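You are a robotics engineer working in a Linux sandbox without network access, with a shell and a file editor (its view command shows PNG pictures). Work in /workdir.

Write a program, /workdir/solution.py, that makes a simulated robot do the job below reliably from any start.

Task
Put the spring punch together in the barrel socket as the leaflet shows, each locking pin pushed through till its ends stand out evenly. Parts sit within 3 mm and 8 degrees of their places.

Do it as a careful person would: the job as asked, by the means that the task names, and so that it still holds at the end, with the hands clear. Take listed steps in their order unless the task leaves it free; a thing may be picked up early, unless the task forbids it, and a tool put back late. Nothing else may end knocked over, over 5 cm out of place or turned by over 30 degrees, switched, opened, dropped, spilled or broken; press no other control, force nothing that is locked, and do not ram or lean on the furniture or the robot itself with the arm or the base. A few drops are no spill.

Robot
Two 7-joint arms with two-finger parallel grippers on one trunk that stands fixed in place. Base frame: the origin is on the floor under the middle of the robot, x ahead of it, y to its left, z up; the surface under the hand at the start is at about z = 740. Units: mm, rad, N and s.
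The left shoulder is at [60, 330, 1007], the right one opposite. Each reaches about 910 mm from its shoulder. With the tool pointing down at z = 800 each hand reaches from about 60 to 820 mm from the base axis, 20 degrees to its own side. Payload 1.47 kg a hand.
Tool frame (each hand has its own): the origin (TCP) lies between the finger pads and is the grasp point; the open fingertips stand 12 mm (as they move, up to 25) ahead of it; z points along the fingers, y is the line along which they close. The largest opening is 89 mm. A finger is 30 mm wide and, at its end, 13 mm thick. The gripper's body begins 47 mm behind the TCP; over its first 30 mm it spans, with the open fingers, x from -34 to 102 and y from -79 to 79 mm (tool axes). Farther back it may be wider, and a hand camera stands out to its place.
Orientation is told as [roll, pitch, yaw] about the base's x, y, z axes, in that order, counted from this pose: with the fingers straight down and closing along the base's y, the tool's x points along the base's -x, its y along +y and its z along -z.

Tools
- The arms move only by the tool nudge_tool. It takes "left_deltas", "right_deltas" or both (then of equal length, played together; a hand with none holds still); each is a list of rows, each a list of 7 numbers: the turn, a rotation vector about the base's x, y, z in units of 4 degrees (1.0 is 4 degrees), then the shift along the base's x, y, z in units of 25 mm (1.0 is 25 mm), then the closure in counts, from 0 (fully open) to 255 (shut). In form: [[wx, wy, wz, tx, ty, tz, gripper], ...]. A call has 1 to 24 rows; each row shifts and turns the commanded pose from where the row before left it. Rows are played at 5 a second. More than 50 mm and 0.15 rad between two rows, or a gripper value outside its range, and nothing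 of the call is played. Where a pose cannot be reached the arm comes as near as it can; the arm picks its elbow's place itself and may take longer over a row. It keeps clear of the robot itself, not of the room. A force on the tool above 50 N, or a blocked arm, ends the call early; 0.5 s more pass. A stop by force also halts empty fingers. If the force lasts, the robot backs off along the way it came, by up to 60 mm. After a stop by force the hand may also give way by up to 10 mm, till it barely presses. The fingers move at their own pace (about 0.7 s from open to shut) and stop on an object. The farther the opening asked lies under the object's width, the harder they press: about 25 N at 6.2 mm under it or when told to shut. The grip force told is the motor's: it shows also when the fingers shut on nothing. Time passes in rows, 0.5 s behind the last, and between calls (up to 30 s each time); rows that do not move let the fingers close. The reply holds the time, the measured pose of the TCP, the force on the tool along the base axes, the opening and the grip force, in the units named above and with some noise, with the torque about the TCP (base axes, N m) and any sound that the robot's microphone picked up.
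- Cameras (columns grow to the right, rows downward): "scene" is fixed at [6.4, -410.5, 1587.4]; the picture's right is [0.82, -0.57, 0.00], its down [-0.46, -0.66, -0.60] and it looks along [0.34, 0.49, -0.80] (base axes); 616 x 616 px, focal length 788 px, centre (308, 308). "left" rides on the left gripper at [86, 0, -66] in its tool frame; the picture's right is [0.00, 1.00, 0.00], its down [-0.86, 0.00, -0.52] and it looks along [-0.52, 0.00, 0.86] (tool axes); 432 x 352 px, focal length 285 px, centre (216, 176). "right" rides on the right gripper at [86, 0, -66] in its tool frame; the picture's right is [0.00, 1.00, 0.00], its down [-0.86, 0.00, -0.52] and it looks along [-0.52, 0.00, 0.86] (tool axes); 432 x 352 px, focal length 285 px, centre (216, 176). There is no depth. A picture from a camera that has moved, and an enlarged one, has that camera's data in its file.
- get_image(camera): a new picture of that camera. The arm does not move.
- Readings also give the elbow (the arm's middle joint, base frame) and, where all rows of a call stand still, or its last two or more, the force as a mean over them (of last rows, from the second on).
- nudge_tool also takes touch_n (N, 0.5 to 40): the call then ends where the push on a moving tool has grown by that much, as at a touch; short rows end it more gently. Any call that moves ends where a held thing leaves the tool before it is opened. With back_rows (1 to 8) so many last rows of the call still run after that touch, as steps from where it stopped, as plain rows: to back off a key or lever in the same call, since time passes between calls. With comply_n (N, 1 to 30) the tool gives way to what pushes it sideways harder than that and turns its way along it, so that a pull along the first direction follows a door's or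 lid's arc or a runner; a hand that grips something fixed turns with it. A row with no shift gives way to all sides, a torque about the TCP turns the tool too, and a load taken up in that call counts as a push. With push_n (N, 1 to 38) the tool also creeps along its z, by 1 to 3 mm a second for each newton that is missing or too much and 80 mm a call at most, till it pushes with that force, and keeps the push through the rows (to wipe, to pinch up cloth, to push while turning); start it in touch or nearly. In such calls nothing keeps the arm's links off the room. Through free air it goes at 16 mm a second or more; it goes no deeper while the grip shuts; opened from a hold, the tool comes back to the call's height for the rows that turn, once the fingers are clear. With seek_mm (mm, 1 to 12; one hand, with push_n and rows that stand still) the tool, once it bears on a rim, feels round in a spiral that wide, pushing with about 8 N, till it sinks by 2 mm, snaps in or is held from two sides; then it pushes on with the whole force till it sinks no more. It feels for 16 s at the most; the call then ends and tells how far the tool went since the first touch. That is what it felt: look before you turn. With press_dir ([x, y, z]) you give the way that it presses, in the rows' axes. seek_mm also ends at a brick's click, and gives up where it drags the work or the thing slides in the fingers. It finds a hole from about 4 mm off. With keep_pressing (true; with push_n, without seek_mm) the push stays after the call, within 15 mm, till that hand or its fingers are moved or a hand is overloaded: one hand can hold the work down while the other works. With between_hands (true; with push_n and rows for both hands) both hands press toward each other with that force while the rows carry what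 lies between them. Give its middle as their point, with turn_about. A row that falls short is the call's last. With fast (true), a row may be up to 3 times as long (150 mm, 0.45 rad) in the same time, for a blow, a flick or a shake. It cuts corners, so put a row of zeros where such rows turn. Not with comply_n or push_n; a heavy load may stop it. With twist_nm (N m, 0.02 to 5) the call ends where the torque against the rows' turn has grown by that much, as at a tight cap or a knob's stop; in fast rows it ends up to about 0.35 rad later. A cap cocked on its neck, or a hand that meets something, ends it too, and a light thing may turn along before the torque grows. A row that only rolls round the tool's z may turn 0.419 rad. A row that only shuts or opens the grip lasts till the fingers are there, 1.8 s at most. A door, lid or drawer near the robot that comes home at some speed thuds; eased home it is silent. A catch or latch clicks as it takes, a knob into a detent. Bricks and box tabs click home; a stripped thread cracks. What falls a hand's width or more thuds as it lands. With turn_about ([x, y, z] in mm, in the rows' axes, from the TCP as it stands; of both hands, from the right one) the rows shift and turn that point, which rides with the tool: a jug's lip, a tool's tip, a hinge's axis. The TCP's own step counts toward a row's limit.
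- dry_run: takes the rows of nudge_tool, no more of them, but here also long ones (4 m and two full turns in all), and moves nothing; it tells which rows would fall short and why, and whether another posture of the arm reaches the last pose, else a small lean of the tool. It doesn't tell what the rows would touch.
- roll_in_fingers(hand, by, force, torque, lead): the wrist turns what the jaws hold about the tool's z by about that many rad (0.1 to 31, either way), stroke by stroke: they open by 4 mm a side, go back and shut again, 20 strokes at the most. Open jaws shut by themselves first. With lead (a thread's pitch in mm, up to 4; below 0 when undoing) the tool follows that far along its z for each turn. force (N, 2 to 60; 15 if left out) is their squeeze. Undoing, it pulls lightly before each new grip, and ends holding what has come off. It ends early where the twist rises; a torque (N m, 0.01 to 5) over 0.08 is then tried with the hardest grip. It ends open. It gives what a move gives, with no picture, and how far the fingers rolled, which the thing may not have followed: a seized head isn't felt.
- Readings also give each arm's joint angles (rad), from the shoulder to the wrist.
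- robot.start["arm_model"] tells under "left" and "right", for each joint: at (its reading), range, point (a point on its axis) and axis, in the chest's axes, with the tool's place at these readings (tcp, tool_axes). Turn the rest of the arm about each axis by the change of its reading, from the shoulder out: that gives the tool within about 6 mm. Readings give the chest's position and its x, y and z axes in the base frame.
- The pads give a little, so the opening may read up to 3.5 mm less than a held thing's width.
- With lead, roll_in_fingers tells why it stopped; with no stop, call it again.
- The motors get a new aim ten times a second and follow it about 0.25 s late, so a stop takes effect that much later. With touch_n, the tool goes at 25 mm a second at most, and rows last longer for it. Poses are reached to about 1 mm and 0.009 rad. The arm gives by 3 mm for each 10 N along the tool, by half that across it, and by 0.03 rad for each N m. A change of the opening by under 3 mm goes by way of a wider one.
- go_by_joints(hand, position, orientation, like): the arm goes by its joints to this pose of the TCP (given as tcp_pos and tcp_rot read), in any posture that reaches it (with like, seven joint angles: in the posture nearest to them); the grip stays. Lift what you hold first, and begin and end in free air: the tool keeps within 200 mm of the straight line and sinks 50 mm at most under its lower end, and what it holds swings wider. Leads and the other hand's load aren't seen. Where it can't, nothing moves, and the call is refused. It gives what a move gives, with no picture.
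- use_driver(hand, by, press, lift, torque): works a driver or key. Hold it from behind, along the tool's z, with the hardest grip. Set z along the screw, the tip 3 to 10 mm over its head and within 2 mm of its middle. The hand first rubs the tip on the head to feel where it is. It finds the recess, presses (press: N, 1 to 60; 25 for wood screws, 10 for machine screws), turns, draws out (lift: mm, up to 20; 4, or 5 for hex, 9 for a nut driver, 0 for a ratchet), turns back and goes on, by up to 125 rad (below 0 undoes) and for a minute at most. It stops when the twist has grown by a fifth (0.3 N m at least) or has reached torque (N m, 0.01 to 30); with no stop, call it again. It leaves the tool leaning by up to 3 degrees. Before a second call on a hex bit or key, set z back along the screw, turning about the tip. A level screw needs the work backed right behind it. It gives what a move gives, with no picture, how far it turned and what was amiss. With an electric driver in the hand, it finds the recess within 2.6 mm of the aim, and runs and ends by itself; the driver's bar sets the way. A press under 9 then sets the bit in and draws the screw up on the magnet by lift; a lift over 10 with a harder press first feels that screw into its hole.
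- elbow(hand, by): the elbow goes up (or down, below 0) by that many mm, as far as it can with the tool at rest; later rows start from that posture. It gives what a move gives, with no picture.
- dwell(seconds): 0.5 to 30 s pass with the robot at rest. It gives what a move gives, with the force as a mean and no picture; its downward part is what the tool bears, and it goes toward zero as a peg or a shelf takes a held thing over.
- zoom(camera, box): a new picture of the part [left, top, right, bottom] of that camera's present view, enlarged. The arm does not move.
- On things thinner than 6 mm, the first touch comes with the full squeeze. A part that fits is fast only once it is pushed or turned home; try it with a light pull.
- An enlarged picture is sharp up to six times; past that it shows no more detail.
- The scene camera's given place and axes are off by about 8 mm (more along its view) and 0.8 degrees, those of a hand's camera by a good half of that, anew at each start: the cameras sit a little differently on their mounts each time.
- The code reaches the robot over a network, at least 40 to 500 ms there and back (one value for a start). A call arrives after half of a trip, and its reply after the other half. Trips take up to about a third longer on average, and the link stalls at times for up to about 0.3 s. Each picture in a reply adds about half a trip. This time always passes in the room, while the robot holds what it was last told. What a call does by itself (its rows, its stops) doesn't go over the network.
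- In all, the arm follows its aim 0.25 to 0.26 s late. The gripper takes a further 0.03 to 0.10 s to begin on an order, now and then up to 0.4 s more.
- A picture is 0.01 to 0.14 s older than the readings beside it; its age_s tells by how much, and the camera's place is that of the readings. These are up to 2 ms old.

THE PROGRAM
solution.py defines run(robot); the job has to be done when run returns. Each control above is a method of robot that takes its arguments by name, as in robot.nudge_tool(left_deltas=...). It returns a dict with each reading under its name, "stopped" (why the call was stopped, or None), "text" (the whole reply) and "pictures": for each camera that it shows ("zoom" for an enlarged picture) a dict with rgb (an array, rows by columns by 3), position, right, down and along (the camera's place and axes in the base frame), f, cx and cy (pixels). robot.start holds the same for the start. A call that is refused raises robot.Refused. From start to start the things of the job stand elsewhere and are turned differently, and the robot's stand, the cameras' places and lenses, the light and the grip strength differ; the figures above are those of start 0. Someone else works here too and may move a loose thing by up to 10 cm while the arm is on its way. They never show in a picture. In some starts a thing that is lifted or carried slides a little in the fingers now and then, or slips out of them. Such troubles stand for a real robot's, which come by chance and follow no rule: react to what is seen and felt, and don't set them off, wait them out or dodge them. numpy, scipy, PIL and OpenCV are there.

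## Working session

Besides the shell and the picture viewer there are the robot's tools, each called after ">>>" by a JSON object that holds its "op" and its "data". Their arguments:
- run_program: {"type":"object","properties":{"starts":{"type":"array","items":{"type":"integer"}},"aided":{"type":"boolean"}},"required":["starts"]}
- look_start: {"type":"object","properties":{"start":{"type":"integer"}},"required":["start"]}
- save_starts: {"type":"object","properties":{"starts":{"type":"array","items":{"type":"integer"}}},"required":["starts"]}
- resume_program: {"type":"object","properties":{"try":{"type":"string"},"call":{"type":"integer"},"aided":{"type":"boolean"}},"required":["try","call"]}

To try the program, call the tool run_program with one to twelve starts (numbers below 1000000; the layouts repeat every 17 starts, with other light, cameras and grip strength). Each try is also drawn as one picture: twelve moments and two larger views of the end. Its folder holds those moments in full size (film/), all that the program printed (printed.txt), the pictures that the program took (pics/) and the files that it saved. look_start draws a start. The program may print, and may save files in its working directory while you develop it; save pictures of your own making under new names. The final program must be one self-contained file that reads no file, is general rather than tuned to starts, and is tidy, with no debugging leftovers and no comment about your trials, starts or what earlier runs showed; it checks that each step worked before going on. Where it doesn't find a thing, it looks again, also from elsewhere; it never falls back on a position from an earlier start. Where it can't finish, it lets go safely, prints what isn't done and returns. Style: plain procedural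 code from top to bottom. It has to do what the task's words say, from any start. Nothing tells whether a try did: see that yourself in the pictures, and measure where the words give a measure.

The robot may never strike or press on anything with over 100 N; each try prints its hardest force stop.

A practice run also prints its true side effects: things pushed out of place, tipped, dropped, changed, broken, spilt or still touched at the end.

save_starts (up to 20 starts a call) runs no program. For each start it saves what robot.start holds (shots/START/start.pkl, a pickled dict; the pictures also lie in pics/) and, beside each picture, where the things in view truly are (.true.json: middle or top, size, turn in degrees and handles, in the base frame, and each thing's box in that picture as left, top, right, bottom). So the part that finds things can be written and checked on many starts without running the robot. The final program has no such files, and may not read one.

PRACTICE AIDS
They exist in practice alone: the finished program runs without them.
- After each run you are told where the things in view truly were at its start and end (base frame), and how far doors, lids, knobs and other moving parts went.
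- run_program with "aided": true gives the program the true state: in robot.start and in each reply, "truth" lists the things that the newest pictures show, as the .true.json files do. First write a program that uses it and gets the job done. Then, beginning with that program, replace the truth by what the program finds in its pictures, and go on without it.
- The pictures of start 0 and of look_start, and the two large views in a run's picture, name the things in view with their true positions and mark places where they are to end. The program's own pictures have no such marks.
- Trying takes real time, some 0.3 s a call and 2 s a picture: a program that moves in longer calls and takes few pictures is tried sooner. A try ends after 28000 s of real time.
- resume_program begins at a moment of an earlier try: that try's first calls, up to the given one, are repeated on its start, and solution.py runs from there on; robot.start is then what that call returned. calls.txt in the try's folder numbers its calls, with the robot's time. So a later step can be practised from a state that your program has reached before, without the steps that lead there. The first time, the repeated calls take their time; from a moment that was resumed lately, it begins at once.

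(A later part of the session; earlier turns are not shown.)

```bash
cd /workdir; cat src/d_stock.py
```

```text
# ---------------------------------------------------------------- taking stock of the bench

# The plan of the bench has a pixel to the mm; its corner lies so from the middle of the overview.
PLAN_CORNER, PLAN_SIZE = np.array([-200.0, -450.0]), (640, 960)


def plan(views, shade, level, width=None):
    """How much of a shade, in patches up to this width, the pictures show at each mm of a level plane."""
    total = np.zeros((*PLAN_SIZE, 2), np.float32)
    for view in views:
        lens = np.array([[view.focal, 0, view.centre[0] - 0.5], [0, view.focal, view.centre[1] - 0.5], [0, 0, 1]])
        onto = lens @ view.axes @ np.column_stack([Y, X, [*cell.corner, cell.bench + level] - view.place])
        picture, shown = likeness(view.tones, shade), 1 - view.hidden
        if width:
            size = int(1.2 * width * view.focal / (view.place[2] - cell.bench - level)) + 4
            picture = cv2.morphologyEx(picture, cv2.MORPH_TOPHAT, np.ones((size, size)))
        total += cv2.warpPerspective(np.dstack([picture * shown, shown]), onto, PLAN_SIZE[::-1],
                                     flags=cv2.INTER_LINEAR | cv2.WARP_INVERSE_MAP)
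    return total[..., 0] / (total[..., 1] + 0.3)


def stencil(length, width, bearing):
    """Weights that compare a rectangle, or a disc where the length is 0, with a band round it."""
    band = min(3 + width / 4, 12)
    half = int(np.hypot(length, width) / 2 + band) + 1
    x, y = np.mgrid[-half:half + 1, -half:half + 1]
    along, across = x * np.cos(bearing) + y * np.sin(bearing), y * np.cos(bearing) - x * np.sin(bearing)
    beyond = np.maximum(abs(along) - length / 2, abs(across) - width / 2) if length else np.hypot(x, y) - width / 2
    inside, outside = beyond < 0, (beyond > 1) & (beyond < band)
    return (inside / inside.sum() - outside / outside.sum()).astype(np.float32)


def likely_places(views, shade, level, length, width, count):
    """The places at this level, with their bearings, that look most like such a shape."""
    picture = plan(views, shade, level, None if shade == "paper" else width) * (cell.inland > 0)
    best, bearings = np.zeros((2, *PLAN_SIZE), np.float32)
    for bearing in np.linspace(0, np.pi, int(np.clip(4 * length / width, 18, 45)) if length else 1, endpoint=False):
        score = cv2.filter2D(picture, -1, stencil(length, width, bearing), borderType=cv2.BORDER_CONSTANT)
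        bearings[score > best] = bearing
        best = np.maximum(best, score)
    peaks = np.argwhere((best == ndimage.maximum_filter(best, int(width) + 8)) & (best > 0.06))
    peaks = peaks[np.argsort(-best[tuple(peaks.T)])[:count]]
    return [(np.array([*(cell.corner + peak), cell.bench + level]), float(bearings[tuple(peak)])) for peak in peaks]


def find_fixture(views, outline, shade, level, length, width):
    """The middle of a fixture's foot and its long axis, or None."""
    def model(values, view):
        return outline(values[:3], heading(values[3]), view.place)
    fits = [fit(model, views, np.array([*place[:2], cell.bench, bearing + flip]), (length / 20, length / 20, 0, 0.06),
                (length / 12, 8, 4))
            for place, bearing in likely_places(views, shade, level, length, width, 3) for flip in (0, np.pi)]
    scores = [support(lambda view: model(values, view), views, 4) for values in fits]
    if max(scores, default=0) > 0.1:
        values = fits[np.argmax(scores)]
        return values[:3], heading(values[3])
    return None


def block_on(foot, axis, size):
    return box(foot + size[2] / 2 * Z, np.column_stack([axis, np.cross(Z, axis), Z]), size)


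def hide_solids(views, solids):
    for solid in solids:
        rim = np.array([heading(angle) for angle in np.arange(8) * np.pi / 4])
        rim = rim if solid.round else np.sign(rim[1::2].round(3))
        corners = solid.middle + (np.vstack([rim + Z, rim - Z]) * (solid.half + 2)) @ solid.axes.T
        for view in views:
            hide(view, corners)


def find_bench(views):
    """Note for each mm of the plan how far it lies inside the edge of the bench's wooden top."""
    labels = ndimage.label(ndimage.binary_opening(plan(views, "wood", 0) > 0.6, iterations=5))[0]
    top = np.argwhere(labels == np.bincount(labels.ravel())[1:].argmax() + 1)
    top = cv2.fillConvexPoly(np.zeros(PLAN_SIZE, np.uint8), cv2.convexHull(top[:, ::-1].astype(np.int32)), 1)
    cell.inland = ndimage.distance_transform_edt(top)


def note_socket(foot, line):
    cell.socket, cell.line = foot, line
    axis = heading(line)
    bolts = [rod(foot + side * 43 * axis, foot + side * 43 * axis + 14 * Z, 7) for side in (1, -1)]
    cell.fixtures["socket"] = [block_on(foot, axis, PLATE), block_on(foot + PLATE[2] * Z, axis, BLOCK), *bolts]
    cell.fixtures["unseen"] = [block_on(foot + side * 720 * Y, X, (1200, 400, 270)) for side in (1, -1)]


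def find_fixtures(views):
    """Note where the leaflet, the pin rest and the plunger's stand are."""
    found = find_fixture(views, leaflet_outline, "paper", 5, LEAFLET[0], 30)
    if found:
        foot, axis = found
        up = LEAFLET[1] * np.cross(Z, axis) + LEAFLET[2] * Z
        axes = np.column_stack([axis, np.cross(unit(up), axis), unit(up)])
        cell.fixtures["leaflet"] = [box(foot + up / 2 + 40 * axes[:, 1], axes, (LEAFLET[0] + 10, 84, np.linalg.norm(up) + 10))]
        hide_solids(views, cell.fixtures["leaflet"])
    found = find_fixture(views, rest_outline, "black", REST[2], *REST[:2])
    if found:
        cell.fixtures["rest"] = [block_on(*found, REST), block_on(*found, (72, 18, 24))]
        hide_solids(views, cell.fixtures["rest"][1:])
    found = find_fixture(views, stand_outline, "pine", STAND[2], *STAND[:2])
    if found:
        foot, axis = found
        cell.fixtures["stand"] = [block_on(foot, axis, STAND), block_on(foot + 60 * axis, axis, STAND_BLOCK)]


def likely_poses(views, kind, ground):
    """Poses in which a part of this kind may stand or lie on something so high."""
    radius, length = SIZE[kind]
    if kind != "pin":
        foot = ground + IN_STAND.get(kind, 0)
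        level = length if kind in (*DRILLED, "collar") else 0.7 * length
        shade = "grey" if kind in DRILLED else SHADE[kind]
        for place, _ in likely_places(views, shade, foot + level, 0, 2 * radius, 8):
            yield new_part(kind, place + (length / 2 - level) * Z)
    point = POINT_LENGTH * (kind == "plunger")
    for place, bearing in likely_places(views, SHADE[kind], ground + radius, length - point, 1.7 * radius, 8):
        for axis in [heading(bearing), -heading(bearing)][:2 if point else 1]:
            yield new_part(kind, place - point / 2 * axis, axis)


def ground_under(place):
    """The height of the bench, or of the fixture that stands there."""
    solids = [solid for name in ("socket", "rest", "stand") for solid in cell.fixtures.get(name, [])]
    return max([cell.bench] + [solid.middle[2] + solid.half[2] for solid in solids
                               if distance_to(solid, np.array([[*place[:2], solid.middle[2]]]))[0] < 0])


def grounded(part, slack):
    """The part set square on its ground or into the stand, if it is within so many mm of that."""
    radius, length = SIZE[part.kind]
    axis, rise = (Z, length / 2) if stands(part) else (unit(part.axis * [1, 1, 0]), radius)
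    ground = ground_under(part.middle)
    if stands(part) and part.kind in IN_STAND and ground >= cell.bench + STAND[2]:
        ground = cell.bench + IN_STAND[part.kind]
    if abs(ground + rise - part.middle[2]) < slack and np.linalg.norm(axis - part.axis) < 0.06 + 0.03 * slack:
        return new_part(part.kind, np.array([*part.middle[:2], ground + rise]), axis)
    return part


def is_doubtful(part):
    """Whether a part would float or lie inside the socket or the rest there, or a close look has missed it there."""
    points = part_points(part)
    return (points[:, 2].min() > ground_under(part.middle) + 9
            or gap(points, cell.fixtures["socket"] + cell.fixtures.get("rest", [])) < -2.5
            or any(other.kind == part.kind and np.linalg.norm(other.middle - part.middle) < 12 for other in cell.missed))


def find_part(views, kind):
    """The part of this kind that the pictures show best, or None."""
    best, most = None, 0.08
    for ground in GROUNDS:
        for part in sorted(likely_poses(views, kind, ground), key=lambda part: -seen(part, views, 4))[:4]:
            tilt = 0.0 if is_tall(part) else 0.1
            part = refit(part, views, (3, 3, 3), (tilt, tilt, 0.1), (6, 4, 2.5))
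            score = seen(part, views) * (0.3 if is_doubtful(grounded(part, 6)) else 1)
            if score > most:
                best, most = grounded(part, 6), score
        if most > 0.25:
            break
    return best


def take_stock(views):
    """Note the fixtures and the parts that are not yet in the punch. True if all of these were found."""
    for view in views:
        view.place, view.axes = camera_pose(view, cell.mount[view.hand])
        develop(view)
    find_bench(views)
    find_fixtures(views)
    hide_solids(views, cell.fixtures["socket"][1:2] + [solid for part in cell.fitted for solid in part_solids(part)])
    wanted = [kind for kind, _ in STEPS[len(cell.fitted):]]
    cell.loose = []
    for kind in sorted(wanted, key=("barrel", "plunger", "collar", "outer spring", "pin", "return spring").index):
        part = find_part(views, kind)
        if part is not None:
            cell.loose.append(part)
            if kind != "collar":
                hide_solids(views, part_solids(part))
    return len(cell.loose) == len(wanted)


def overview(middle):
    """Pictures straight down on the bench round this place; each overview is taken from somewhere else."""
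    cell.corner = middle[:2] + PLAN_CORNER
    middle = middle + 35 * heading(2.4 * cell.overviews) * (cell.overviews > 0)
    cell.overviews += 1
    views = []
    for hand, rows in (("left", (330, 190, 50)), ("right", (-270, -130, 10))):
        attitudes = [tool_axes(SIDE[hand] * yaw, CAMERA_LEAN) for yaw in (1.57, 0.8, 2.4)]
        for x, y in [(120, y) for y in rows] + [(-70, y) for y in rows[::-1]]:
            views.append(look(hand, middle + [x, y, 0], None, attitudes, 420))
    return [view for view in views if view is not None]


def survey():
    """Take stock anew, with a second overview if a part is missing from the first."""
    views = overview(cell.socket)
    if not take_stock(views):
        take_stock(views + overview(cell.socket))


def calibrate(views, give, reaches):
    """Find from pictures of the socket how the cameras sit on the hands and, within give mm, where it is."""
    def model(values, view):
        view.place, view.axes = camera_pose(view, values[3:].reshape(2, 6)[HANDS.index(view.hand)])
        return socket_outline(np.array([*values[:2], cell.bench]), heading(values[2]), view.place)
    used = [any(view.hand == hand for view in views) for hand in HANDS]
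    spread = np.concatenate([give * np.array([1, 1, 0.01]), *np.outer(used, [4, 4, 4, 0.01, 0.01, 0.01])])
    values = fit(model, views, np.concatenate([cell.socket[:2], [cell.line], *cell.mount.values()]), spread, reaches)
    cell.mount = dict(zip(HANDS, values[3:].reshape(2, 6)))
    note_socket(np.array([*values[:2], cell.bench]), values[2])
    return support(lambda view: model(values, view), views)


def find_socket():
    """Look the bench over till the socket is found; gives an overview that has it in the middle."""
    middle = np.array([330.0, -60.0, cell.bench])
    for shift in (200 * X, 250 * Y - 200 * X, -500 * Y, 200 * X, 500 * Y, None):
        views = overview(middle)
        find_bench(views)
        found = find_fixture(views, socket_outline, "green", PLATE[2], *PLATE[:2])
        if found and np.linalg.norm(found[0] - middle) < 120:
            note_socket(found[0], azimuth(found[1]) % np.pi)
            return views
        if found or shift is not None:
            middle = found[0] if found else middle + shift
    raise Setback("the socket is not to be seen")


def get_bearings():
    """Find the socket, calibrate the cameras on it, first from afar and then close by, and take stock."""
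    cell.mount = {hand: np.zeros(6) for hand in HANDS}
    far = find_socket()
    for hand in HANDS:
        calibrate([view for view in far if view.hand == hand], 0, (12, 8, 5))
    take_stock(far)
    cell.mount = {hand: np.zeros(6) for hand in HANDS}
    near = []
    for hand in HANDS[::-1]:
        views = [look(hand, cell.socket + 15 * Z, 170, [tool_axes(SIDE[hand] * yaw, pitch, roll)], distance)
                 for yaw, pitch, roll, distance in (
                     (0, 0, 0, 200), (0.8, -0.2, 0, 200), (1.57, 0, 0, 260), (1.57, 0.3, 0.8, 200), (1.57, 0.3, 0, 170),
                     (1.57, 0.3, -0.8, 200), (3.14, 0.5, 0, 170), (3.14, 0, 0, 200), (4.71, 0, 0, 200))]
        views = [view for view in views if view is not None]
        if len(views) < 4 or calibrate(views, 4, (12, 8, 5, 3)) < 0.15:
            raise Setback("the %s camera does not show the socket well" % hand)
        near += views
    calibrate(near, 2, (2.5, 1.5))
    if not take_stock(far):
        take_stock(far + overview(cell.socket))


# ---------------------------------------------------------------- looking closely

def aim_at(part):
    """What to look at to see a part, and how wide the picture has to be."""
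    if is_tall(part):
        return top_of(part) - 12 * Z, 80
    return part.middle, max(100, SIZE[part.kind][1] + 45)


def close_views(part):
    """Pictures of a part from three sides, other ones at each attempt."""
    pitch, yaw = -0.2 * is_tall(part), cell.line + wrap(0.4 * cell.attempt, 1.05)
    stations = [[tool_axes(yaw + offset + flip, pitch) for flip in (0, np.pi)] for offset in (-1.05, 0, 1.05)]
    return look_round(*aim_at(part), stations, 165)


def examine(part):
    """Correct a loose part's pose by close pictures, unless that has been done."""
    if part.examined:
        return
    views = close_views(part)
    tilt = 0.0 if is_tall(part) else 0.1
    found = grounded(refit(part, views, (3, 3, 3), (tilt, tilt, 0.1), (8, 4, 2, 1.2)), 3)
    found = refit(found, views, (1, 1, 0), (0, 0, 0.03), (2, 1.2))
    if seen(found, views) < 0.12:
        cell.missed.append(part)
        raise Setback("the %s is not where it seemed to be" % part.kind)
    if is_tall(found):
        found.bore = find_bore(found, views)
        if found.bore is None and part.kind == "barrel":
            raise Setback("the barrel's cross hole is not to be seen")
    elif part.kind == "barrel":
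        found = max((found, new_part("barrel", found.middle, -found.axis)),
                    key=lambda way: sum(mean_strength(groove_outline(way, view.place), view, 2) for view in views))
    part.middle, part.axis, part.bore, part.examined = found.middle, found.axis, found.bore, True


def last_look(hand, part):
    """Correct a loose part's place by a picture from over the grip."""
    view = take_view(hand, *aim_at(part))
    found = refit(part, [view], (2, 2, 0), (0, 0, 0.05 * (not stands(part))), (6, 4, 2, 1.2))
    if mean_strength(part_outline(found, view.place), view, 1) < 0.15:
        raise Setback("the %s is no longer where it was" % part.kind)
    part.middle, part.axis = found.middle, found.axis
```

```bash
cd /workdir; cat src/e_act.py
```

```text
# ---------------------------------------------------------------- taking hold

# How far from its top a part is gripped where it stands, and where it lies; how much of a pin is gripped.
GRIP_DEPTH = {"barrel": 36, "return spring": 14, "plunger": 36, "outer spring": 30, "collar": 7}
LYING_GRIP = {"barrel": 36, "return spring": 7, "plunger": 48, "outer spring": 13, "collar": 4}
PIN_BITE = 8.0
YAWS = np.arange(24) * np.pi / 12


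def in_tool(part, place, axes):
    return moved(part, axes.T, -place @ axes)


def in_room(hand):
    """Where the part in this hand is now."""
    place, axes = pose_now(hand)
    return moved(cell.held[hand], axes, place)


def height_of(part):
    return part_points(part)[:, 2].max()


def ways_up(part):
    """The part as it is and, where both its ends are alike, turned end for end."""
    return [part] if part.kind in DRILLED else [part, new_part(part.kind, part.middle, -part.axis)]


def corner_grip(point, height, yaw, pitch):
    """A pitched grip that holds a point so high over the ground with the lowest corner of the pads."""
    axes = tool_axes(yaw, pitch)
    corner = point - (height - 0.6) * Z + height * (1 / np.tan(pitch) - np.tan(pitch)) / 2 * heading(yaw)
    return corner - axes @ [-16, 0, 25], axes


def grips(part, to_fit):
    """Ways to take a part, to fit it or only to move it: the part as it is meant, TCP, tool axes and a cost."""
    radius, length = SIZE[part.kind]
    for way in ways_up(part):
        bearing = azimuth(way.axis)
        if way.axis[2] > 0.7 and part.kind != "pin":
            for pitch in (0.0, 0.3, 0.55, 0.85):
                for yaw in YAWS:
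                    axes = tool_axes(yaw, pitch)
                    place = top_of(way) - GRIP_DEPTH[part.kind] * Z - 25 * axes[:, 2]
                    if part.kind == "collar" and pitch:
                        place = corner_grip(top_of(way) - 4 * Z, 4, yaw, pitch)[0]
                    lean = turn(swing(Z, way.axis))
                    place, axes = top_of(way) + lean @ (place - top_of(way)), lean @ axes
                    askew = 0 if way.bore is None else way.bore @ axes[:, 1]
                    yield way, place, axes, 4 * pitch + 15 * abs(axes[2, 1]) + 12 * askew ** 2
        elif way.axis[2] > -0.7:
            if part.kind == "pin":
                axes = turn(swing(heading(bearing), way.axis)) @ tool_axes(bearing + np.pi)
                yield way, way.middle - axes @ [16 + length / 2 - PIN_BITE, 0, 25.4 - radius], axes, 0.0
            else:
                for pitch in (0.8, 0.95, 0.6):
                    point = top_of(way) - LYING_GRIP[part.kind] * way.axis
                    yield way, *corner_grip(point, radius - 0.7, bearing, pitch), 5 * abs(pitch - 0.8)
            if not to_fit:
                for along in {"plunger": (18,), "pin": (0, 14)}.get(part.kind, (0,)):
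                    point = way.middle + along * way.axis
                    for yaw in (bearing, bearing + np.pi):
                        yield way, point + (25.6 - radius) * Z, tool_axes(yaw), 0.5
                        for pitch in (0.45, 0.8, 1.0):
                            yield way, *corner_grip(point, radius, yaw, pitch), 1 + 2 * pitch


def opening_for(part):
    return 2 * SIZE[part.kind][0] + (9 if part.kind == "pin" else 14)


def grip_room(hand, part, place, axes):
    """The least clearance of a grip, where the fingers may come close to what the part rests on."""
    others = obstacles([part])
    fingers = place + finger_points(opening_for(part)) @ axes.T
    fingers = fingers[fingers[:, 2] > part_points(part)[:, 2].min() + 3]
    return min(room_at(hand, place, axes, obstacles()) - 3, gap(fingers + 3 * Z, others))


def choose_grip(parts, hands, goals):
    """The best part, hand and grip with which one of the goals, if any are given, can be reached; or None."""
    options = [(cost + strain(hand, place, axes), part, way, hand, place, axes)
               for part in parts for way, place, axes, cost in grips(part, goals is not None) for hand in hands]
    best, least = None, np.inf
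    for cost, part, way, hand, place, axes in sorted(options, key=lambda option: option[0]):
        if cost >= least:
            break
        room = grip_room(hand, part, place, axes)
        cost += max(0, 9 - room) ** 2 / 6
        if room < 0.5 or cost >= least or room_at(hand, place + 70 * Z, axes, obstacles()) < 3:
            continue
        if goals is None or choose_goal(hand, goals(in_tool(way, place, axes)), [part]) is not None:
            best, least = Record(part=part, way=way, hand=hand, place=place, axes=axes), cost
    return best


def choose_goal(hand, goals, without=(), routed=False):
    """The least awkward goal (TCP, tool axes, way in, cost) that is in reach and clear, or None."""
    solids, others = obstacles(without), obstacles([*without, *cell.fitted])
    best, least = None, np.inf
    for cost, place, axes, way in sorted(((cost + strain(hand, place, axes), place, axes, way)
                                          for place, axes, way, cost in goals), key=lambda option: option[0]):
        if cost >= least:
            break
        room = min(room_at(hand, place, axes, solids), room_at(hand, place - way, axes, solids),
                   gap(place + finger_points(36) @ axes.T + 2 * Z, others))
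        cost += max(0, 12 - room) ** 2 / 12
        if room > 3 and cost < least and not (routed and find_route(hand, place - way, axes, 8) is None):
            best, least = (place, axes, way), cost
    return best


def go_before(hand, goals):
    """Take the hand to where the way into the best of these goals begins; gives that goal."""
    goal = choose_goal(hand, goals, routed=cell.held[hand] is not None)
    if goal is None:
        raise NoWay("the %s hand cannot get to its goal" % hand)
    place, axes, way = goal
    travel(hand, place - way, axes)
    settle(hand, place - way, axes, tolerance=1.5)
    cell.retreat[hand] = place - way
    return place, axes


def lies_on_another(part):
    return any(gap(part_points(other), part_solids(part)) < -1 for other in cell.loose
               if other.middle[2] < part.middle[2])


def take(kind, goals):
    """Pick up a part of this kind so that it can be brought to one of its goals; gives the hand.

    A barrel that lies is first stood up, for its cross hole to be seen; a part that lies on another is laid flat."""
    for _ in range(4):
        parts = [part for part in cell.loose if part.kind == kind]
        if not parts:
            raise Setback("the %s is not to be seen" % kind)
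        for part in parts:
            examine(part)
        upset = kind == "barrel" and not stands(parts[0])
        wanted = (lambda held: rest_poses(held, Z)) if upset else goals
        grip = choose_grip([part for part in parts if not lies_on_another(part)], HANDS, wanted)
        if grip is None:
            move_aside(parts, wanted)
            continue
        pick_up(grip, wanted)
        if not upset:
            return grip.hand
        put_down(grip.hand, Z, goals)
    raise Setback("no way to take the " + kind)


def move_aside(parts, goals):
    """Move one of these parts to where a grip that suits the goals is possible, or else what hems it in."""
    grip = choose_grip(parts, HANDS, None)
    if grip is None:
        grip, goals = choose_grip(hindrances(parts), HANDS, None), None
    if grip is None:
        raise Setback("no way to take the " + parts[0].kind)
    examine(grip.part)
    pick_up(grip, None)
    put_down(grip.hand, in_room(grip.hand).axis, goals)


def hindrances(parts):
    """The loose parts without which one of these could be taken."""
    everything, found = cell.loose, []
    for other in everything:
        if other.kind not in ("plunger", "return spring", parts[0].kind):
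            cell.loose = [part for part in everything if part is not other]
            found += [other] * (choose_grip(parts, HANDS, None) is not None)
    cell.loose = everything
    return found


def hemmed_in(part):
    """Whether the punch, once it stands in the socket, will keep the hands from this part."""
    cell.fitted = [new_part(kind, on_axis(level)) for kind, level in STEPS if kind != "pin"]
    grip = choose_grip([part], HANDS, goals_for(part.kind, SEATED[part.kind]))
    cramped = grip is None or grip_room(grip.hand, part, grip.place, grip.axes) < 3
    cell.fitted = []
    return cramped


def make_room():
    """Move away the small parts that lie too close to the socket."""
    if cell.attempt:
        survey()
    for _ in range(5):
        parts = [part for part in cell.loose if part.kind in ("pin", "collar", "outer spring")
                 and np.linalg.norm(part.middle - cell.socket) < 110 and hemmed_in(part)]
        if not parts:
            return
        examine(parts[0])
        move_aside(parts[:1], goals_for(parts[0].kind, SEATED[parts[0].kind]))


def free_spots():
    """Places on the bench with room all round, the handiest first."""
    spots = cell.socket + [(x, y, 0) for x in np.arange(-100, 201, 30) for y in np.arange(-300, 301, 30)]
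    spots = spots[inland(spots) >= 60]
    room = np.min([distance_to(solid, spots + level * Z) for solid in obstacles() for level in (5, 60, 140)], axis=0)
    room = np.minimum(room, np.linalg.norm(spots - cell.socket, axis=1) - 60)
    cost = np.linalg.norm(spots - [max(cell.socket[0], 420), 0, cell.bench], axis=1) - 6 * np.minimum(room, 80)
    return spots[np.argsort(cost)][:15]


def rest_poses(held, axis, spots=None):
    """Goals that set the held part down, upright or lying as this direction of its axis says."""
    upright = abs(axis[2]) > 0.7
    level = turn(swing(DOWN @ held.axis, Z if upright else heading(azimuth(DOWN @ held.axis)))) @ DOWN
    height = SIZE[held.kind][1] / 2 if upright else SIZE[held.kind][0]
    return [(spot + height * Z - turn(yaw * Z) @ level @ held.middle, turn(yaw * Z) @ level, -30 * Z, 0.0)
            for spot in (free_spots()[:4] if spots is None else spots) for yaw in YAWS[::3]]


def put_down(hand, axis, goals):
    """Set the held part down on a free spot, from which it can be taken to one of the goals, if any are given."""
    held = cell.held[hand]
    for spot in free_spots():
        for option in sorted(rest_poses(held, axis, [spot]), key=lambda option: strain(hand, *option[:2])):
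            part = moved(held, option[1], option[0])
            if choose_goal(hand, [option], routed=True) is None:
                continue
            if goals is None or choose_grip([part], HANDS, goals) is not None:
                set_down(hand, *go_before(hand, [option]))
                return
    raise Setback("no free spot for the " + held.kind)


def set_down(hand, place, axes):
    """Lower the hand to about this pose till the part is borne, and let go of it."""
    if not creep(hand, place + 8 * Z, axes, (place[2] + 8 - pose_now(hand)[0][2]) * Z, 25, 4):
        creep(hand, place - 6 * Z, axes, -14 * Z, 14, 1.5)
    part = in_room(hand)
    cell.loose.append(grounded(part, 6))
    let_go(hand, max(height_of(part) + 50 - pose_now(hand)[0][2], 25) * Z)


def put_back(hand):
    """Set the held part down where it was taken or, if there is no way there, under the hand."""
    place, axes = cell.origin[hand]
    try:
        travel(hand, place + 65 * Z, axes, margin=4)
    except NoWay:
        place, axes = pose_now(hand)
        place = place - (part_points(in_room(hand))[:, 2].min() - cell.bench) * Z
    set_down(hand, place, axes)


def pick_up(grip, goals):
    """Look at the part once more from over the grip, take hold of it and lift it clear."""
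    hand, part, kind = grip.hand, grip.part, grip.part.kind
    above = height_of(part) - grip.place[2] + 40
    set_opening(hand, max(opening_for(part), 40))
    travel(hand, grip.place + (above + 25) * Z, grip.axes, afresh=True)
    for _ in range(3):
        if np.linalg.norm(turn_vector(grip.axes @ cell.aim[hand][1].T)) > 0.2:
            travel(hand, grip.place + above * Z, grip.axes, margin=5)
        settle(hand, grip.place + above * Z, grip.axes, tolerance=3)
        last_look(hand, part)
        grip = choose_grip([part], [hand], goals)
        if grip is None:
            raise Setback("no way to take the " + kind)
        if np.linalg.norm(turn_vector(grip.axes @ cell.aim[hand][1].T)) < 0.2:
            break
    set_opening(hand, opening_for(part))
    settle(hand, grip.place + above * Z, grip.axes, tolerance=1.2)
    cell.retreat[hand] = grip.place + above * Z
    flat = kind == "collar" or not stands(part)
    if not creep(hand, grip.place + 4 * Z, grip.axes, -(above - 4) * Z, 18, 6):
        creep(hand, grip.place - flat * 1.5 * Z, grip.axes, -4 * Z, 6, 1.5)
    if pose_now(hand)[0][2] > grip.place[2] + 2.5:
        raise Setback("the fingers came down on something at the " + kind)
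    set_opening(hand, 0)
    if not has_grip(hand, kind):
        raise Setback("the fingers missed the " + kind)
    cell.origin[hand] = pose_now(hand)
    held = cell.held[hand] = in_tool(grip.way, *cell.origin[hand])
    held.middle[1] = held.axis[1] = 0
    held.sag = seeming_sag(hand) if is_tall(part) else None
    cell.loose = [other for other in cell.loose if other is not part]
    lift = max(cell.bench + 62 - part_points(part)[:, 2].min(), 20) if stands(part) and kind in IN_STAND else 20
    slide(hand, cell.aim[hand][0] + lift * Z, pace=8)
    cell.retreat[hand] = None
    check_hold(hand)


def seeming_sag(hand):
    """How much lower than it should be the camera shows the top of the upright part in the hand."""
    part = in_room(hand)
    view = take_view(hand, *aim_at(part))
    return max(np.arange(-6, 34.0), key=lambda sag: mean_strength(
        part_outline(moved(part, np.eye(3), -sag * Z), view.place), view, 0.6))


def check_hold(hand):
    """Allow for it if an upright barrel or plunger has slid down between the fingers."""
    held = cell.held[hand]
    if held.sag is not None:
        slid = seeming_sag(hand) - held.sag
        if slid > 2:
            held.middle = held.middle - slid * held.axis


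def let_go(hand, away):
    """Open the fingers a little and draw the hand back."""
    held, cell.held[hand] = cell.held[hand], None
    set_opening(hand, opening_for(held) - 2)
    slide(hand, cell.aim[hand][0] + away, pace=10)
```

```bash
cd /workdir; cat src/f_fit.py src/g_run.py src/z_dev.py
```

```text
# ---------------------------------------------------------------- fitting the upright parts

# The height over the bench of a part's middle where it meets the rim of what takes it.
MEETS = {"barrel": 72.5, "return spring": 119, "plunger": 121, "outer spring": 177, "collar": 162}

# Where a part does not go in at once, it is tried at these offsets (mm, mm) and turns (rad).
TRIALS = ([(0, 0, 0)] + [(*(1.4 * heading(step * np.pi / 3))[:2], 0) for step in (0, 3, 1, 4, 2, 5)]
          + [(0, 0, 0.09), (0, 0, -0.09)]
          + [(*(2.6 * heading(step * np.pi / 3 + 0.5))[:2], 0.04 * (-1) ** step) for step in range(6)])


def on_axis(level):
    """The point of the punch's axis at this height over the bench, by the socket and the tops that were seen."""
    x, y, z = np.transpose([cell.socket] + [top_of(part) for part in cell.fitted if part.kind in DRILLED])
    return np.array([np.interp(cell.bench + level, z, x), np.interp(cell.bench + level, z, y), cell.bench + level])


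def level_of(part):
    return part.middle[2] - cell.bench


def goals_for(kind, level):
    """What gives the goals of a held part of this kind whose place is at this height."""
    return (lambda held: pin_poses(held, level)) if kind == "pin" else seat_poses


def release_level(held):
    """Where a part is let go: in its place, but for the return spring, which the fingers cannot follow down."""
    if held.kind != "return spring":
        return SEATED[held.kind]
    return 96 - max(((finger_points(10) - held.middle) @ held.axis).min(), -12)


def seat_poses(held):
    """Goals that hold a part upright over its place, with its cross hole, if known, along the plate."""
    level = release_level(held)
    way = (level - MEETS[held.kind] - 25 - POINT_LENGTH * (held.kind == "plunger")) * Z
    upright = turn(swing(DOWN @ held.axis, Z)) @ DOWN
    yaws = YAWS if held.bore is None else cell.line - azimuth(upright @ held.bore) + np.array([0, np.pi])
    return [(on_axis(level) - turn(yaw * Z) @ upright @ held.middle, turn(yaw * Z) @ upright, way, 0.0) for yaw in yaws]


def lower_in(hand, axes, mouth):
    """Lower the held part through this mouth till it touches something. True if it has gone in."""
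    held = cell.held[hand]
    rim, seat = MEETS[held.kind], release_level(held)

    def place_at(level):
        return np.array([*mouth[:2], cell.bench + level]) - axes @ held.middle
    now = level_of(in_room(hand))
    settle(hand, place_at(now), axes, tolerance=1.5 if now > rim + 7 else 0.7)
    for level, stride, pace, force in ((rim + 3, 14, 4, 4), (rim - 5, 2.7, 1.3, 6), (seat + 3, 14, 3.5, 6),
                                       (seat - 2, 5, 1.5, 3)):
        if creep(hand, place_at(level), axes, (level - now) * Z, stride, pace, force) if level < now else False:
            return level_of(in_room(hand)) < rim - min(15, SIZE[held.kind][1] + 1)
        if level > rim and now > rim + 7:
            settle(hand, place_at(level), axes, tolerance=0.7)
        now = min(now, level)
    return True


def fit_upright(part):
    """Fetch a part of this kind and lower it into this part's place."""
    hand = take(part.kind, seat_poses)
    axes = go_before(hand, seat_poses(cell.held[hand]))[1]
    check_hold(hand)
    mouth = on_axis(MEETS[part.kind])
    for x, y, spin in TRIALS:
        if lower_in(hand, turn(spin * Z) @ axes, mouth + [x, y, 0]):
            break
        slide(hand, cell.aim[hand][0] + 5 * Z, pace=5)
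    else:
        raise Setback("the %s does not go in" % part.kind)
    cell.fitted.append(part)
    let_go(hand, max(max(map(height_of, cell.fitted)) + 55 - cell.aim[hand][0][2], 20) * Z)


def bore_light():
    """How light it is down the barrel, where the dark coils of the return spring are to lie."""
    view = look_round(on_axis(80), 60, [[tool_axes(yaw, CAMERA_LEAN) for yaw in YAWS[::6]]], 150)[0]
    rings = np.array([arc_edge("light", on_axis(62), Z, X, radius)[1] for radius in (6, 7, 8)])
    return likeness(sample(view.tones, project(view, rings)), "light").mean()


def is_in_place(part):
    """Whether the cameras show this part in the punch; if so, its pose is corrected."""
    if part.kind == "pin":
        return find_pin(part)
    if part.kind == "return spring":
        return bore_light() < cell.empty_bore - 0.35
    views = close_views(part)
    found = refit(part, views, (1.5, 1.5, 2), (0, 0, 0), (5, 3, 1.5))
    if seen(found, views) < 0.12 or np.linalg.norm(found.middle - part.middle) > 4.5:
        return False
    if part.kind in DRILLED:
        part.middle = refit(part, views, (1.5, 1.5, 0), (0, 0, 0), (4, 2, 1.2)).middle
        part.bore = find_bore(part, views)
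    return True


def confirm(part):
    if not is_in_place(part):
        raise Setback("the %s is not in its place" % part.kind)


def line_up(plunger):
    """Turn the plunger till its slot and its hole run along the socket's plate, as the barrel's holes do."""
    for _ in range(4):
        error = 0.5 if plunger.bore is None else wrap(azimuth(plunger.bore) - cell.line, np.pi)
        if abs(error) < 0.075:
            return
        twist(plunger, -error)
        confirm(plunger)
    raise Setback("the plunger does not line up")


def hand_for(goals_of):
    """A hand that can reach one of the goals which this gives for it; best the one that is already out."""
    for hand in sorted(HANDS, key=is_parked):
        if choose_goal(hand, goals_of(hand)) is not None:
            return hand
    raise NoWay("neither hand gets to the punch")


def twist(part, angle):
    """Grip the top of a fitted part and turn it by this angle."""
    place = top_of(part) + 4 * Z

    def goals_of(hand):
        return [(place, tool_axes(yaw), -40 * Z, 0.0) for yaw in YAWS
                if all(room_at(hand, place, tool_axes(yaw + share * angle), obstacles()) > 8 for share in (0.5, 1))
                and abs(posture_for(hand, place, tool_axes(yaw + angle / 2))[6]) < 2.9 - abs(angle) / 2]
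    hand = hand_for(goals_of)
    axes = go_before(hand, goals_of(hand))[1]
    set_opening(hand, opening_for(part))
    if creep(hand, place, axes, -40 * Z, 20, 8):
        raise Setback("the fingers came down on the " + part.kind)
    settle(hand, place, axes)
    # The joints' play is taken up before the fingers shut.
    slide(hand, place, turn(np.sign(angle) * 0.02 * Z) @ axes)
    set_opening(hand, 0)
    cell.aim[hand] = place, axes = pose_now(hand)
    slide(hand, place, turn(angle * Z) @ axes)
    set_opening(hand, opening_for(part))
    slide(hand, place + 45 * Z, pace=10)


# ---------------------------------------------------------------- fitting the pins

# A pin that is being pushed lies so against the side of the shut fingertips.
PUSHER = new_part("pin", np.array([35.0, 0, 21]), X)


def is_lower(level):
    return level < SEATED["outer spring"]


def host_radius(level):
    """The radius of what the pin at this height goes through."""
    return SIZE["barrel" if is_lower(level) else "plunger"][0]


def pin_poses(held, level, signs=(1, -1)):
    """Goals that hold a pin in its place; at the lower pin the hand has to lean clear of the plunger."""
    goals = []
    for direction in np.outer(signs, heading(cell.line)):
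        flat = tool_axes(azimuth(direction) + np.pi)
        for roll in (0.95, -0.95, 1.1, -1.1) if is_lower(level) else (0.0, 0.5, -0.5):
            axes = turn(roll * direction) @ turn(swing(flat @ held.axis, direction)) @ flat
            goals.append((on_axis(level) - axes @ held.middle, axes, 46 * direction, 2 * abs(roll)))
    return goals


def fit_pin(pin):
    """Fetch a pin, feel it into the cross hole at this pin's place, let go and push it through."""
    level = level_of(pin)
    hand = take("pin", goals_for("pin", level))
    place, axes = go_before(hand, pin_poses(cell.held[hand], level))
    direction, radius = axes @ cell.held[hand].axis, host_radius(level)
    for across, up, _ in [trial for trial in TRIALS if trial[2] == 0 or trial[0] != 0]:
        offset = across * np.cross(Z, direction) + up * Z
        mouth = place + offset - (radius + SIZE["pin"][1] / 2) * direction
        settle(hand, mouth - 7 * direction, axes, tolerance=1.5)
        if not creep(hand, mouth - 2 * direction, axes, 5 * direction, 5, 2.5):
            settle(hand, mouth - 2 * direction, axes, tolerance=0.6)
            if not creep(hand, mouth + 7 * direction, axes, 9 * direction, 3, 1.0):
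                creep(hand, mouth + (radius + 15) * direction, axes, (radius + 8) * direction, 6, 1.5, force=4)
        depth = (pose_now(hand)[0] - mouth) @ direction
        if depth > (2 * radius - 1.5 if is_lower(level) else 12):
            break
        slide(hand, cell.aim[hand][0] - (max(depth, 0) + 6) * direction, pace=4)
    else:
        raise Setback("the pin does not go in")
    cell.fitted.append(pin)
    let_go(hand, -22 * direction)
    push_pin(hand, on_axis(level) + offset - axes @ PUSHER.middle, axes, direction)


def push_pin(hand, place, axes, direction):
    """Push a pin with the side of the shut fingertips till the hand is at this place, and draw back."""
    make_fist(hand)
    way = ((place - pose_now(hand)[0]) @ direction) * direction
    settle(hand, place - way, axes, tolerance=1.5)
    creep(hand, place, axes, way, 4, 1.5, force=8)
    slide(hand, cell.aim[hand][0] - 16 * direction, pace=8)


def stub_outlines(level, excess, eye):
    """For each end that shows of a pin that lies by excess off the middle: its two flanks and its end."""
    outlines = []
    for side in (1, -1):
        out, reach = side * heading(cell.line), SIZE["pin"][1] / 2 + side * excess - CHAMFER["pin"]
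        if reach > host_radius(level) + 1.5:
            outlines.append(rod_outline("steel", on_axis(level) + reach * out,
                                        on_axis(level) + (host_radius(level) + 1) * out, 3, eye, True)[:3])
    return outlines


def find_pin(pin):
    """Whether a pin's ends show at its cross hole; if so, its middle is put where they tell."""
    level = level_of(pin)
    views = look_round(on_axis(level), 95, [[tool_axes(cell.line + side)] for side in (-np.pi / 2, np.pi / 2)], 190)

    def strength(excess):
        return np.mean([sum(mean_strength(stub[2:], view, 0.5) for stub in stub_outlines(level, excess, view.place))
                        for view in views])
    excesses = np.arange(-24, 24.1, 0.25)
    strengths = np.array([strength(excess) for excess in excesses])
    best = excesses[strengths.argmax()]
    excess = excesses[(strengths > 0.9 * strengths.max()) & (abs(excesses - best) < 2)].mean()
    if support(lambda view: sum(stub_outlines(level, excess, view.place), []), views) < 0.1:
        return False
    pin.middle = on_axis(level) + excess * heading(cell.line)
    return True


def even_out(pin):
    """Push the end that stands out farther, till both stand out evenly."""
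    level, overshoot = level_of(pin), 0.0
    for tolerance in (1.5, 1.5, 1.7, 2.0, 2.4):
        excess = (pin.middle - on_axis(level)) @ heading(cell.line)
        if abs(excess) < tolerance:
            return
        direction = -np.sign(excess) * heading(cell.line)
        goals = [(place, axes, (abs(excess) + 12) * direction, cost)
                 for place, axes, _, cost in pin_poses(PUSHER, level, [-np.sign(excess)])]
        hand = hand_for(lambda hand: goals)
        make_fist(hand)
        place, axes = go_before(hand, goals)
        push_pin(hand, place - overshoot * direction, axes, direction)
        confirm(pin)
        overshoot = np.clip(overshoot + 0.7 * (pin.middle - on_axis(level)) @ direction, -3, 3)
    raise Setback("the pin does not stand out evenly")


# ---------------------------------------------------------------- the job

def begin(robot):
    start = robot.start
    cell.robot, cell.reading = robot, start
    cell.chest = np.array([0.0, 0.0, start["chest position"][2]])
    cell.model = {hand: {key: np.array(value, float) for key, value in start["arm_model"][hand].items()}
                  for hand in HANDS}
    cell.focal = {hand: start["pictures"][hand]["f"] for hand in HANDS}
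    cell.aim = {hand: pose_now(hand) for hand in HANDS}
    cell.closure = dict.fromkeys(HANDS, 0.0)
    cell.held, cell.origin, cell.retreat = (dict.fromkeys(HANDS) for _ in range(3))
    cell.bench, cell.overviews, cell.attempt = 740.0, 0, 0
    cell.loose, cell.fitted, cell.missed = [], [], []
    cell.fixtures = {"robot": [rod(shoulder(hand) - 270 * Z, shoulder(hand) + 70 * Z, 70) for hand in HANDS]
                     + [rod(np.array([-95.0, 0, 740]), np.array([-95.0, 0, 1600]), 40)]}


def clear_hands():
    """Draw the hands back from whatever they were doing, put down what they hold, and park them."""
    rest(1.0)
    for hand in HANDS:
        cell.aim[hand] = pose_now(hand)
        if cell.held[hand] is not None and not has_grip(hand, cell.held[hand].kind):
            cell.held[hand] = None
        if cell.held[hand] is None and cell.closure[hand] == SHUT:
            set_opening(hand, grip_width(hand) + 10)
        if cell.retreat[hand] is not None:
            slide(hand, cell.retreat[hand], pace=6, touch_n=12)
        if cell.held[hand] is not None:
            put_back(hand)
        park(hand)


def do_step(number):
    """Do one of the leaflet's steps and check it; after a setback, first see how things stand."""
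    kind, level = STEPS[number]
    del cell.fitted[number:]
    part = new_part(kind, on_axis(level), heading(cell.line) if kind == "pin" else Z)
    if cell.attempt:
        cell.fitted.append(part)
        if not is_in_place(part):
            cell.fitted.pop()
            survey()
    if len(cell.fitted) == number:
        (fit_pin if kind == "pin" else fit_upright)(part)
        confirm(part)
    if kind == "barrel":
        cell.empty_bore = bore_light()
    elif kind == "plunger":
        line_up(part)
    elif kind == "pin":
        even_out(part)


def check_lower_pin():
    """See that the later steps have left the lower pin as it was."""
    pin = next(part for part in cell.fitted if part.kind == "pin")
    confirm(pin)
    even_out(pin)


def persist(task, *arguments):
    """Carry out a task, anew after each setback. True once it is done."""
    for cell.attempt in range(8):
        try:
            if cell.attempt:
                clear_hands()
            task(*arguments)
            return True
        except (Setback, cell.robot.Refused) as setback:
            print("Setback:", setback)
    return False


def run(robot):
    begin(robot)
    tasks = ([("park the hands", clear_hands), ("find the socket and the parts", get_bearings),
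              ("make room round the socket", make_room)]
             + [("fit the %s (step %d)" % (kind, number + 1), do_step, number) for number, (kind, _) in enumerate(STEPS)]
             + [("check the lower pin", check_lower_pin)])
    while tasks and persist(*tasks[0][1:]):
        tasks.pop(0)
    persist(clear_hands)
    print("Not done: " + "; ".join(task[0] for task in tasks) if tasks else "The punch is assembled.")


# ================================================================ DEV: records and comparisons with the truth
import pickle, time, traceback, sys
np.set_printoptions(precision=1, suppress=True, linewidth=200)
NAMES = {"drilled barrel": "barrel", "return spring": "return spring", "pointed plunger": "plunger",
         "locking pin": "pin", "outer spring": "outer spring", "brass collar": "collar"}
DEV = Record(n=0, truth=[], calls=0, log=None, scores=[], t0=time.process_time())
_G = globals()


def log(*a):
    if DEV.log is None: DEV.log = open("log.txt", "w")
    print("[%d t%.0f v%d]" % (DEV.calls, cell.reading["time_s"], DEV.n), *a, file=DEV.log, flush=True)


class Spy:
    def __init__(self, robot):
        self.r, self.start, self.Refused = robot, robot.start, robot.Refused
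    def __getattr__(self, name):
        def call(**kw):
            r = getattr(self.r, name)(**kw)
            DEV.calls += 1
            if r.get("truth") is not None: DEV.truth = r["truth"]
            if r.get("stopped") and "as much as was asked" not in r["stopped"]: log("   STOP", r["stopped"][:110])
            for l in r["text"].split("\n"):
                if any(w in l.lower() for w in ("sound", "heard", "thud", "click", "short")): log("   NOTE", l[:200])
            return r
        return call


def versus(part):
    c = [t for t in DEV.truth if NAMES.get(t["name"]) == part.kind]
    if not c: return "%s at %s (no truth)" % (part.kind, part.middle)
    t = min(c, key=lambda t: np.linalg.norm(part.middle - t["centre"]))
    s = "%s at %s err %s tilt %.0f/%s" % (part.kind, part.middle, part.middle - t["centre"], np.degrees(np.arccos(min(1, abs(part.axis[2])))), t["tilt"])
    if part.bore is not None: s += " bore err %.1f" % np.degrees(wrap(azimuth(part.bore) - np.radians(t["yaw"]), np.pi))
    if part.kind == "pin": s += " yaw err %.1f" % np.degrees(wrap(azimuth(part.axis) - np.radians(t["yaw"]), np.pi))
    elif not stands(part): s += " yaw err %.1f" % np.degrees(wrap(azimuth(part.axis) - np.radians(t["yaw"] - 90)))
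    return s


def after(name):
    def deco(f):
        inner = _G[name]
        def outer(*a, **k):
            try:
                r = inner(*a, **k)
            except Setback as e:
                if name in ("examine", "last_look"): log("  ", name, "FAILED", versus(a[-1]), DEV.scores[-1:], getattr(DEV, "ms", 0))
                raise
            f(r, *a, **k)
            return r
        _G[name] = outer
    return deco


@after("take_view")
def _(view, hand, target, width):
    DEV.n += 1
    f = sys._getframe(); names = []
    while f: names.append(f.f_code.co_name); f = f.f_back
    tag = next((n for n in names if n in ("overview", "examine", "last_look", "seeming_sag", "bore_light", "find_pin", "is_in_place", "get_bearings")), "view")
    d = {k: v for k, v in vars(view).items() if k not in ("tones", "hidden")}
    d["rgb"] = cv2.imencode(".png", view.rgb, [cv2.IMWRITE_PNG_COMPRESSION, 1])[1]
    d.update(tag=tag, truth=DEV.truth, held=cell.held[hand] and dict(vars(cell.held[hand])), call=DEV.calls, target=target,
             socket=getattr(cell, "socket", None), line=getattr(cell, "line", None), corner=cell.corner, mount=dict(cell.mount),
             fitted=[dict(vars(p)) for p in cell.fitted], loose=[dict(vars(p)) for p in cell.loose])
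    pickle.dump(d, open("v%03d_%s.pkl" % (DEV.n, tag.replace("_", "")), "wb"))
    if tag == "overview":
        DEV.all = getattr(DEV, "all", {}); DEV.all.update({(t["name"], tuple(t["centre"])): t for t in DEV.truth})


@after("support")
def _(r, *a, **k): DEV.scores = DEV.scores[-3:] + [round(float(r), 2)]
@after("mean_strength")
def _(r, *a, **k): DEV.ms = round(float(r), 2)
@after("seen")
def _(r, *a, **k): DEV.seen = round(float(r), 2)
@after("find_part")
def _(r, views, kind):
    DEV.truth = list(DEV.all.values())
    log("   stock", kind + " NONE" if r is None else versus(r), r and "%.2f" % seen(r, views))
@after("take_stock")
def _(r, views): log("  stock done", r, len(views), list(cell.fixtures), "cpu %.0f" % (time.process_time() - DEV.t0))
@after("survey")
def _(r): DEV.all = {}
@after("get_bearings")
def _(r): DEV.all = {}; dump()
@after("calibrate")
def _(r, views, give, reaches): log("  calibrate", len(views), "%.2f" % r, cell.socket, "%.2f" % np.degrees(cell.line), *[(m * [1, 1, 1, 1e3, 1e3, 1e3]) for m in cell.mount.values()])
@after("examine")
def _(r, part): log("   examine", versus(part), DEV.seen)
@after("last_look")
def _(r, hand, part): log("   last look", hand, versus(part), DEV.ms)
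@after("seeming_sag")
def _(r, hand): log("   sag", r, versus(in_room(hand)))
@after("pick_up")
def _(r, grip, goals): log("   picked", grip.hand, grip.part.kind, cell.held[grip.hand].middle, cell.held[grip.hand].axis * 57.3, "yaw %.0f" % np.degrees(yaw_and_tilt(pose_now(grip.hand)[1])[0]), "w", grip_width(grip.hand))
@after("set_down")
def _(r, hand, place, axes): log("   set down", cell.loose[-1].kind, cell.loose[-1].middle)
@after("creep")
def _(r, hand, place, *a, **k):
    if r: log("    touch", "short by", place - pose_now(hand)[0], cell.reading[hand + "_force"], cell.held[hand] and in_room(hand).middle)
@after("lower_in")
def _(r, hand, axes, mouth): log("   lower_in", r, mouth, in_room(hand).middle)
@after("bore_light")
def _(r): log("   bore light %.2f" % r)
@after("is_in_place")
def _(r, part): log("  in place", r, versus(part), DEV.seen, DEV.scores[-1:], "off axis", part.middle - on_axis(level_of(part)))
@after("twist")
def _(r, part, angle): log("   twisted %.0f" % np.degrees(angle))


def dump():
    pickle.dump({k: v for k, v in vars(cell).items() if k not in ("robot", "reading", "inland")}, open("cell_%03d.pkl" % DEV.calls, "wb"))


_persist = persist
def persist(task, *arguments):
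    def wrapped(*a):
        log("==", task.__name__, *[STEPS[n][0] for n in a], "again" * bool(cell.attempt), "cpu %.0f" % (time.process_time() - DEV.t0))
        dump()
        try:
            return task(*a)
        except Exception as e:
            log("SETBACK" if isinstance(e, Setback) else "ERROR " + traceback.format_exc(), e, "|", " < ".join(f.name for f in traceback.extract_tb(e.__traceback__)[::-1] if f.name not in ("outer", "wrapped")))
            dump()
            raise
    return _persist(wrapped, *arguments)


DROPS = {"barrel": .4, "return spring": 1, "plunger": 1, "pin": .1, "outer spring": .7, "collar": .4}
_play, _dropped = play, set()
def play(hand, poses, **options):
    """practice only: let parts fall on the way to the socket"""
    held = cell.held[hand]
    if DROPS and held is not None and sys._getframe(1).f_code.co_name == "travel" and len(poses) > 2 and sys._getframe(3).f_code.co_name.startswith("fit_") and len(cell.fitted) not in _dropped:
        _dropped.add(len(cell.fitted))
        rng = np.random.default_rng(int(cell.reading["time_s"] * 10))
        if rng.random() < DROPS[held.kind]:
            k = int(rng.uniform(0.0, 0.65) * len(poses)) + 1
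            rows, (place, axes) = [], cell.aim[hand]
            for i, (p, A) in enumerate(poses[:k + 1]):
                rows.append([*(turn_vector(A @ axes.T) / np.radians(4)), *((p - place) / 25), 255 if i < k - 1 else (88.9 - 2 * SIZE[held.kind][0] - 8) / 0.35]); place, axes = p, A
            for f in range(0, len(rows), 24): cell.reading = cell.robot.nudge_tool(**{hand + "_deltas": np.array(rows[f:f + 24]).tolist()})
            log("   DROP", held.kind, in_room(hand).middle)
            rest(1.5); cell.aim[hand] = pose_now(hand); cell.held[hand] = None; cell.closure[hand] = rows[-1][6]
            raise Setback("dropped on purpose: " + held.kind)
    return _play(hand, poses, **options)


_run = run
def run(robot):
    _run(Spy(robot))
    log("end", "cpu %.0f" % (time.process_time() - DEV.t0))
```

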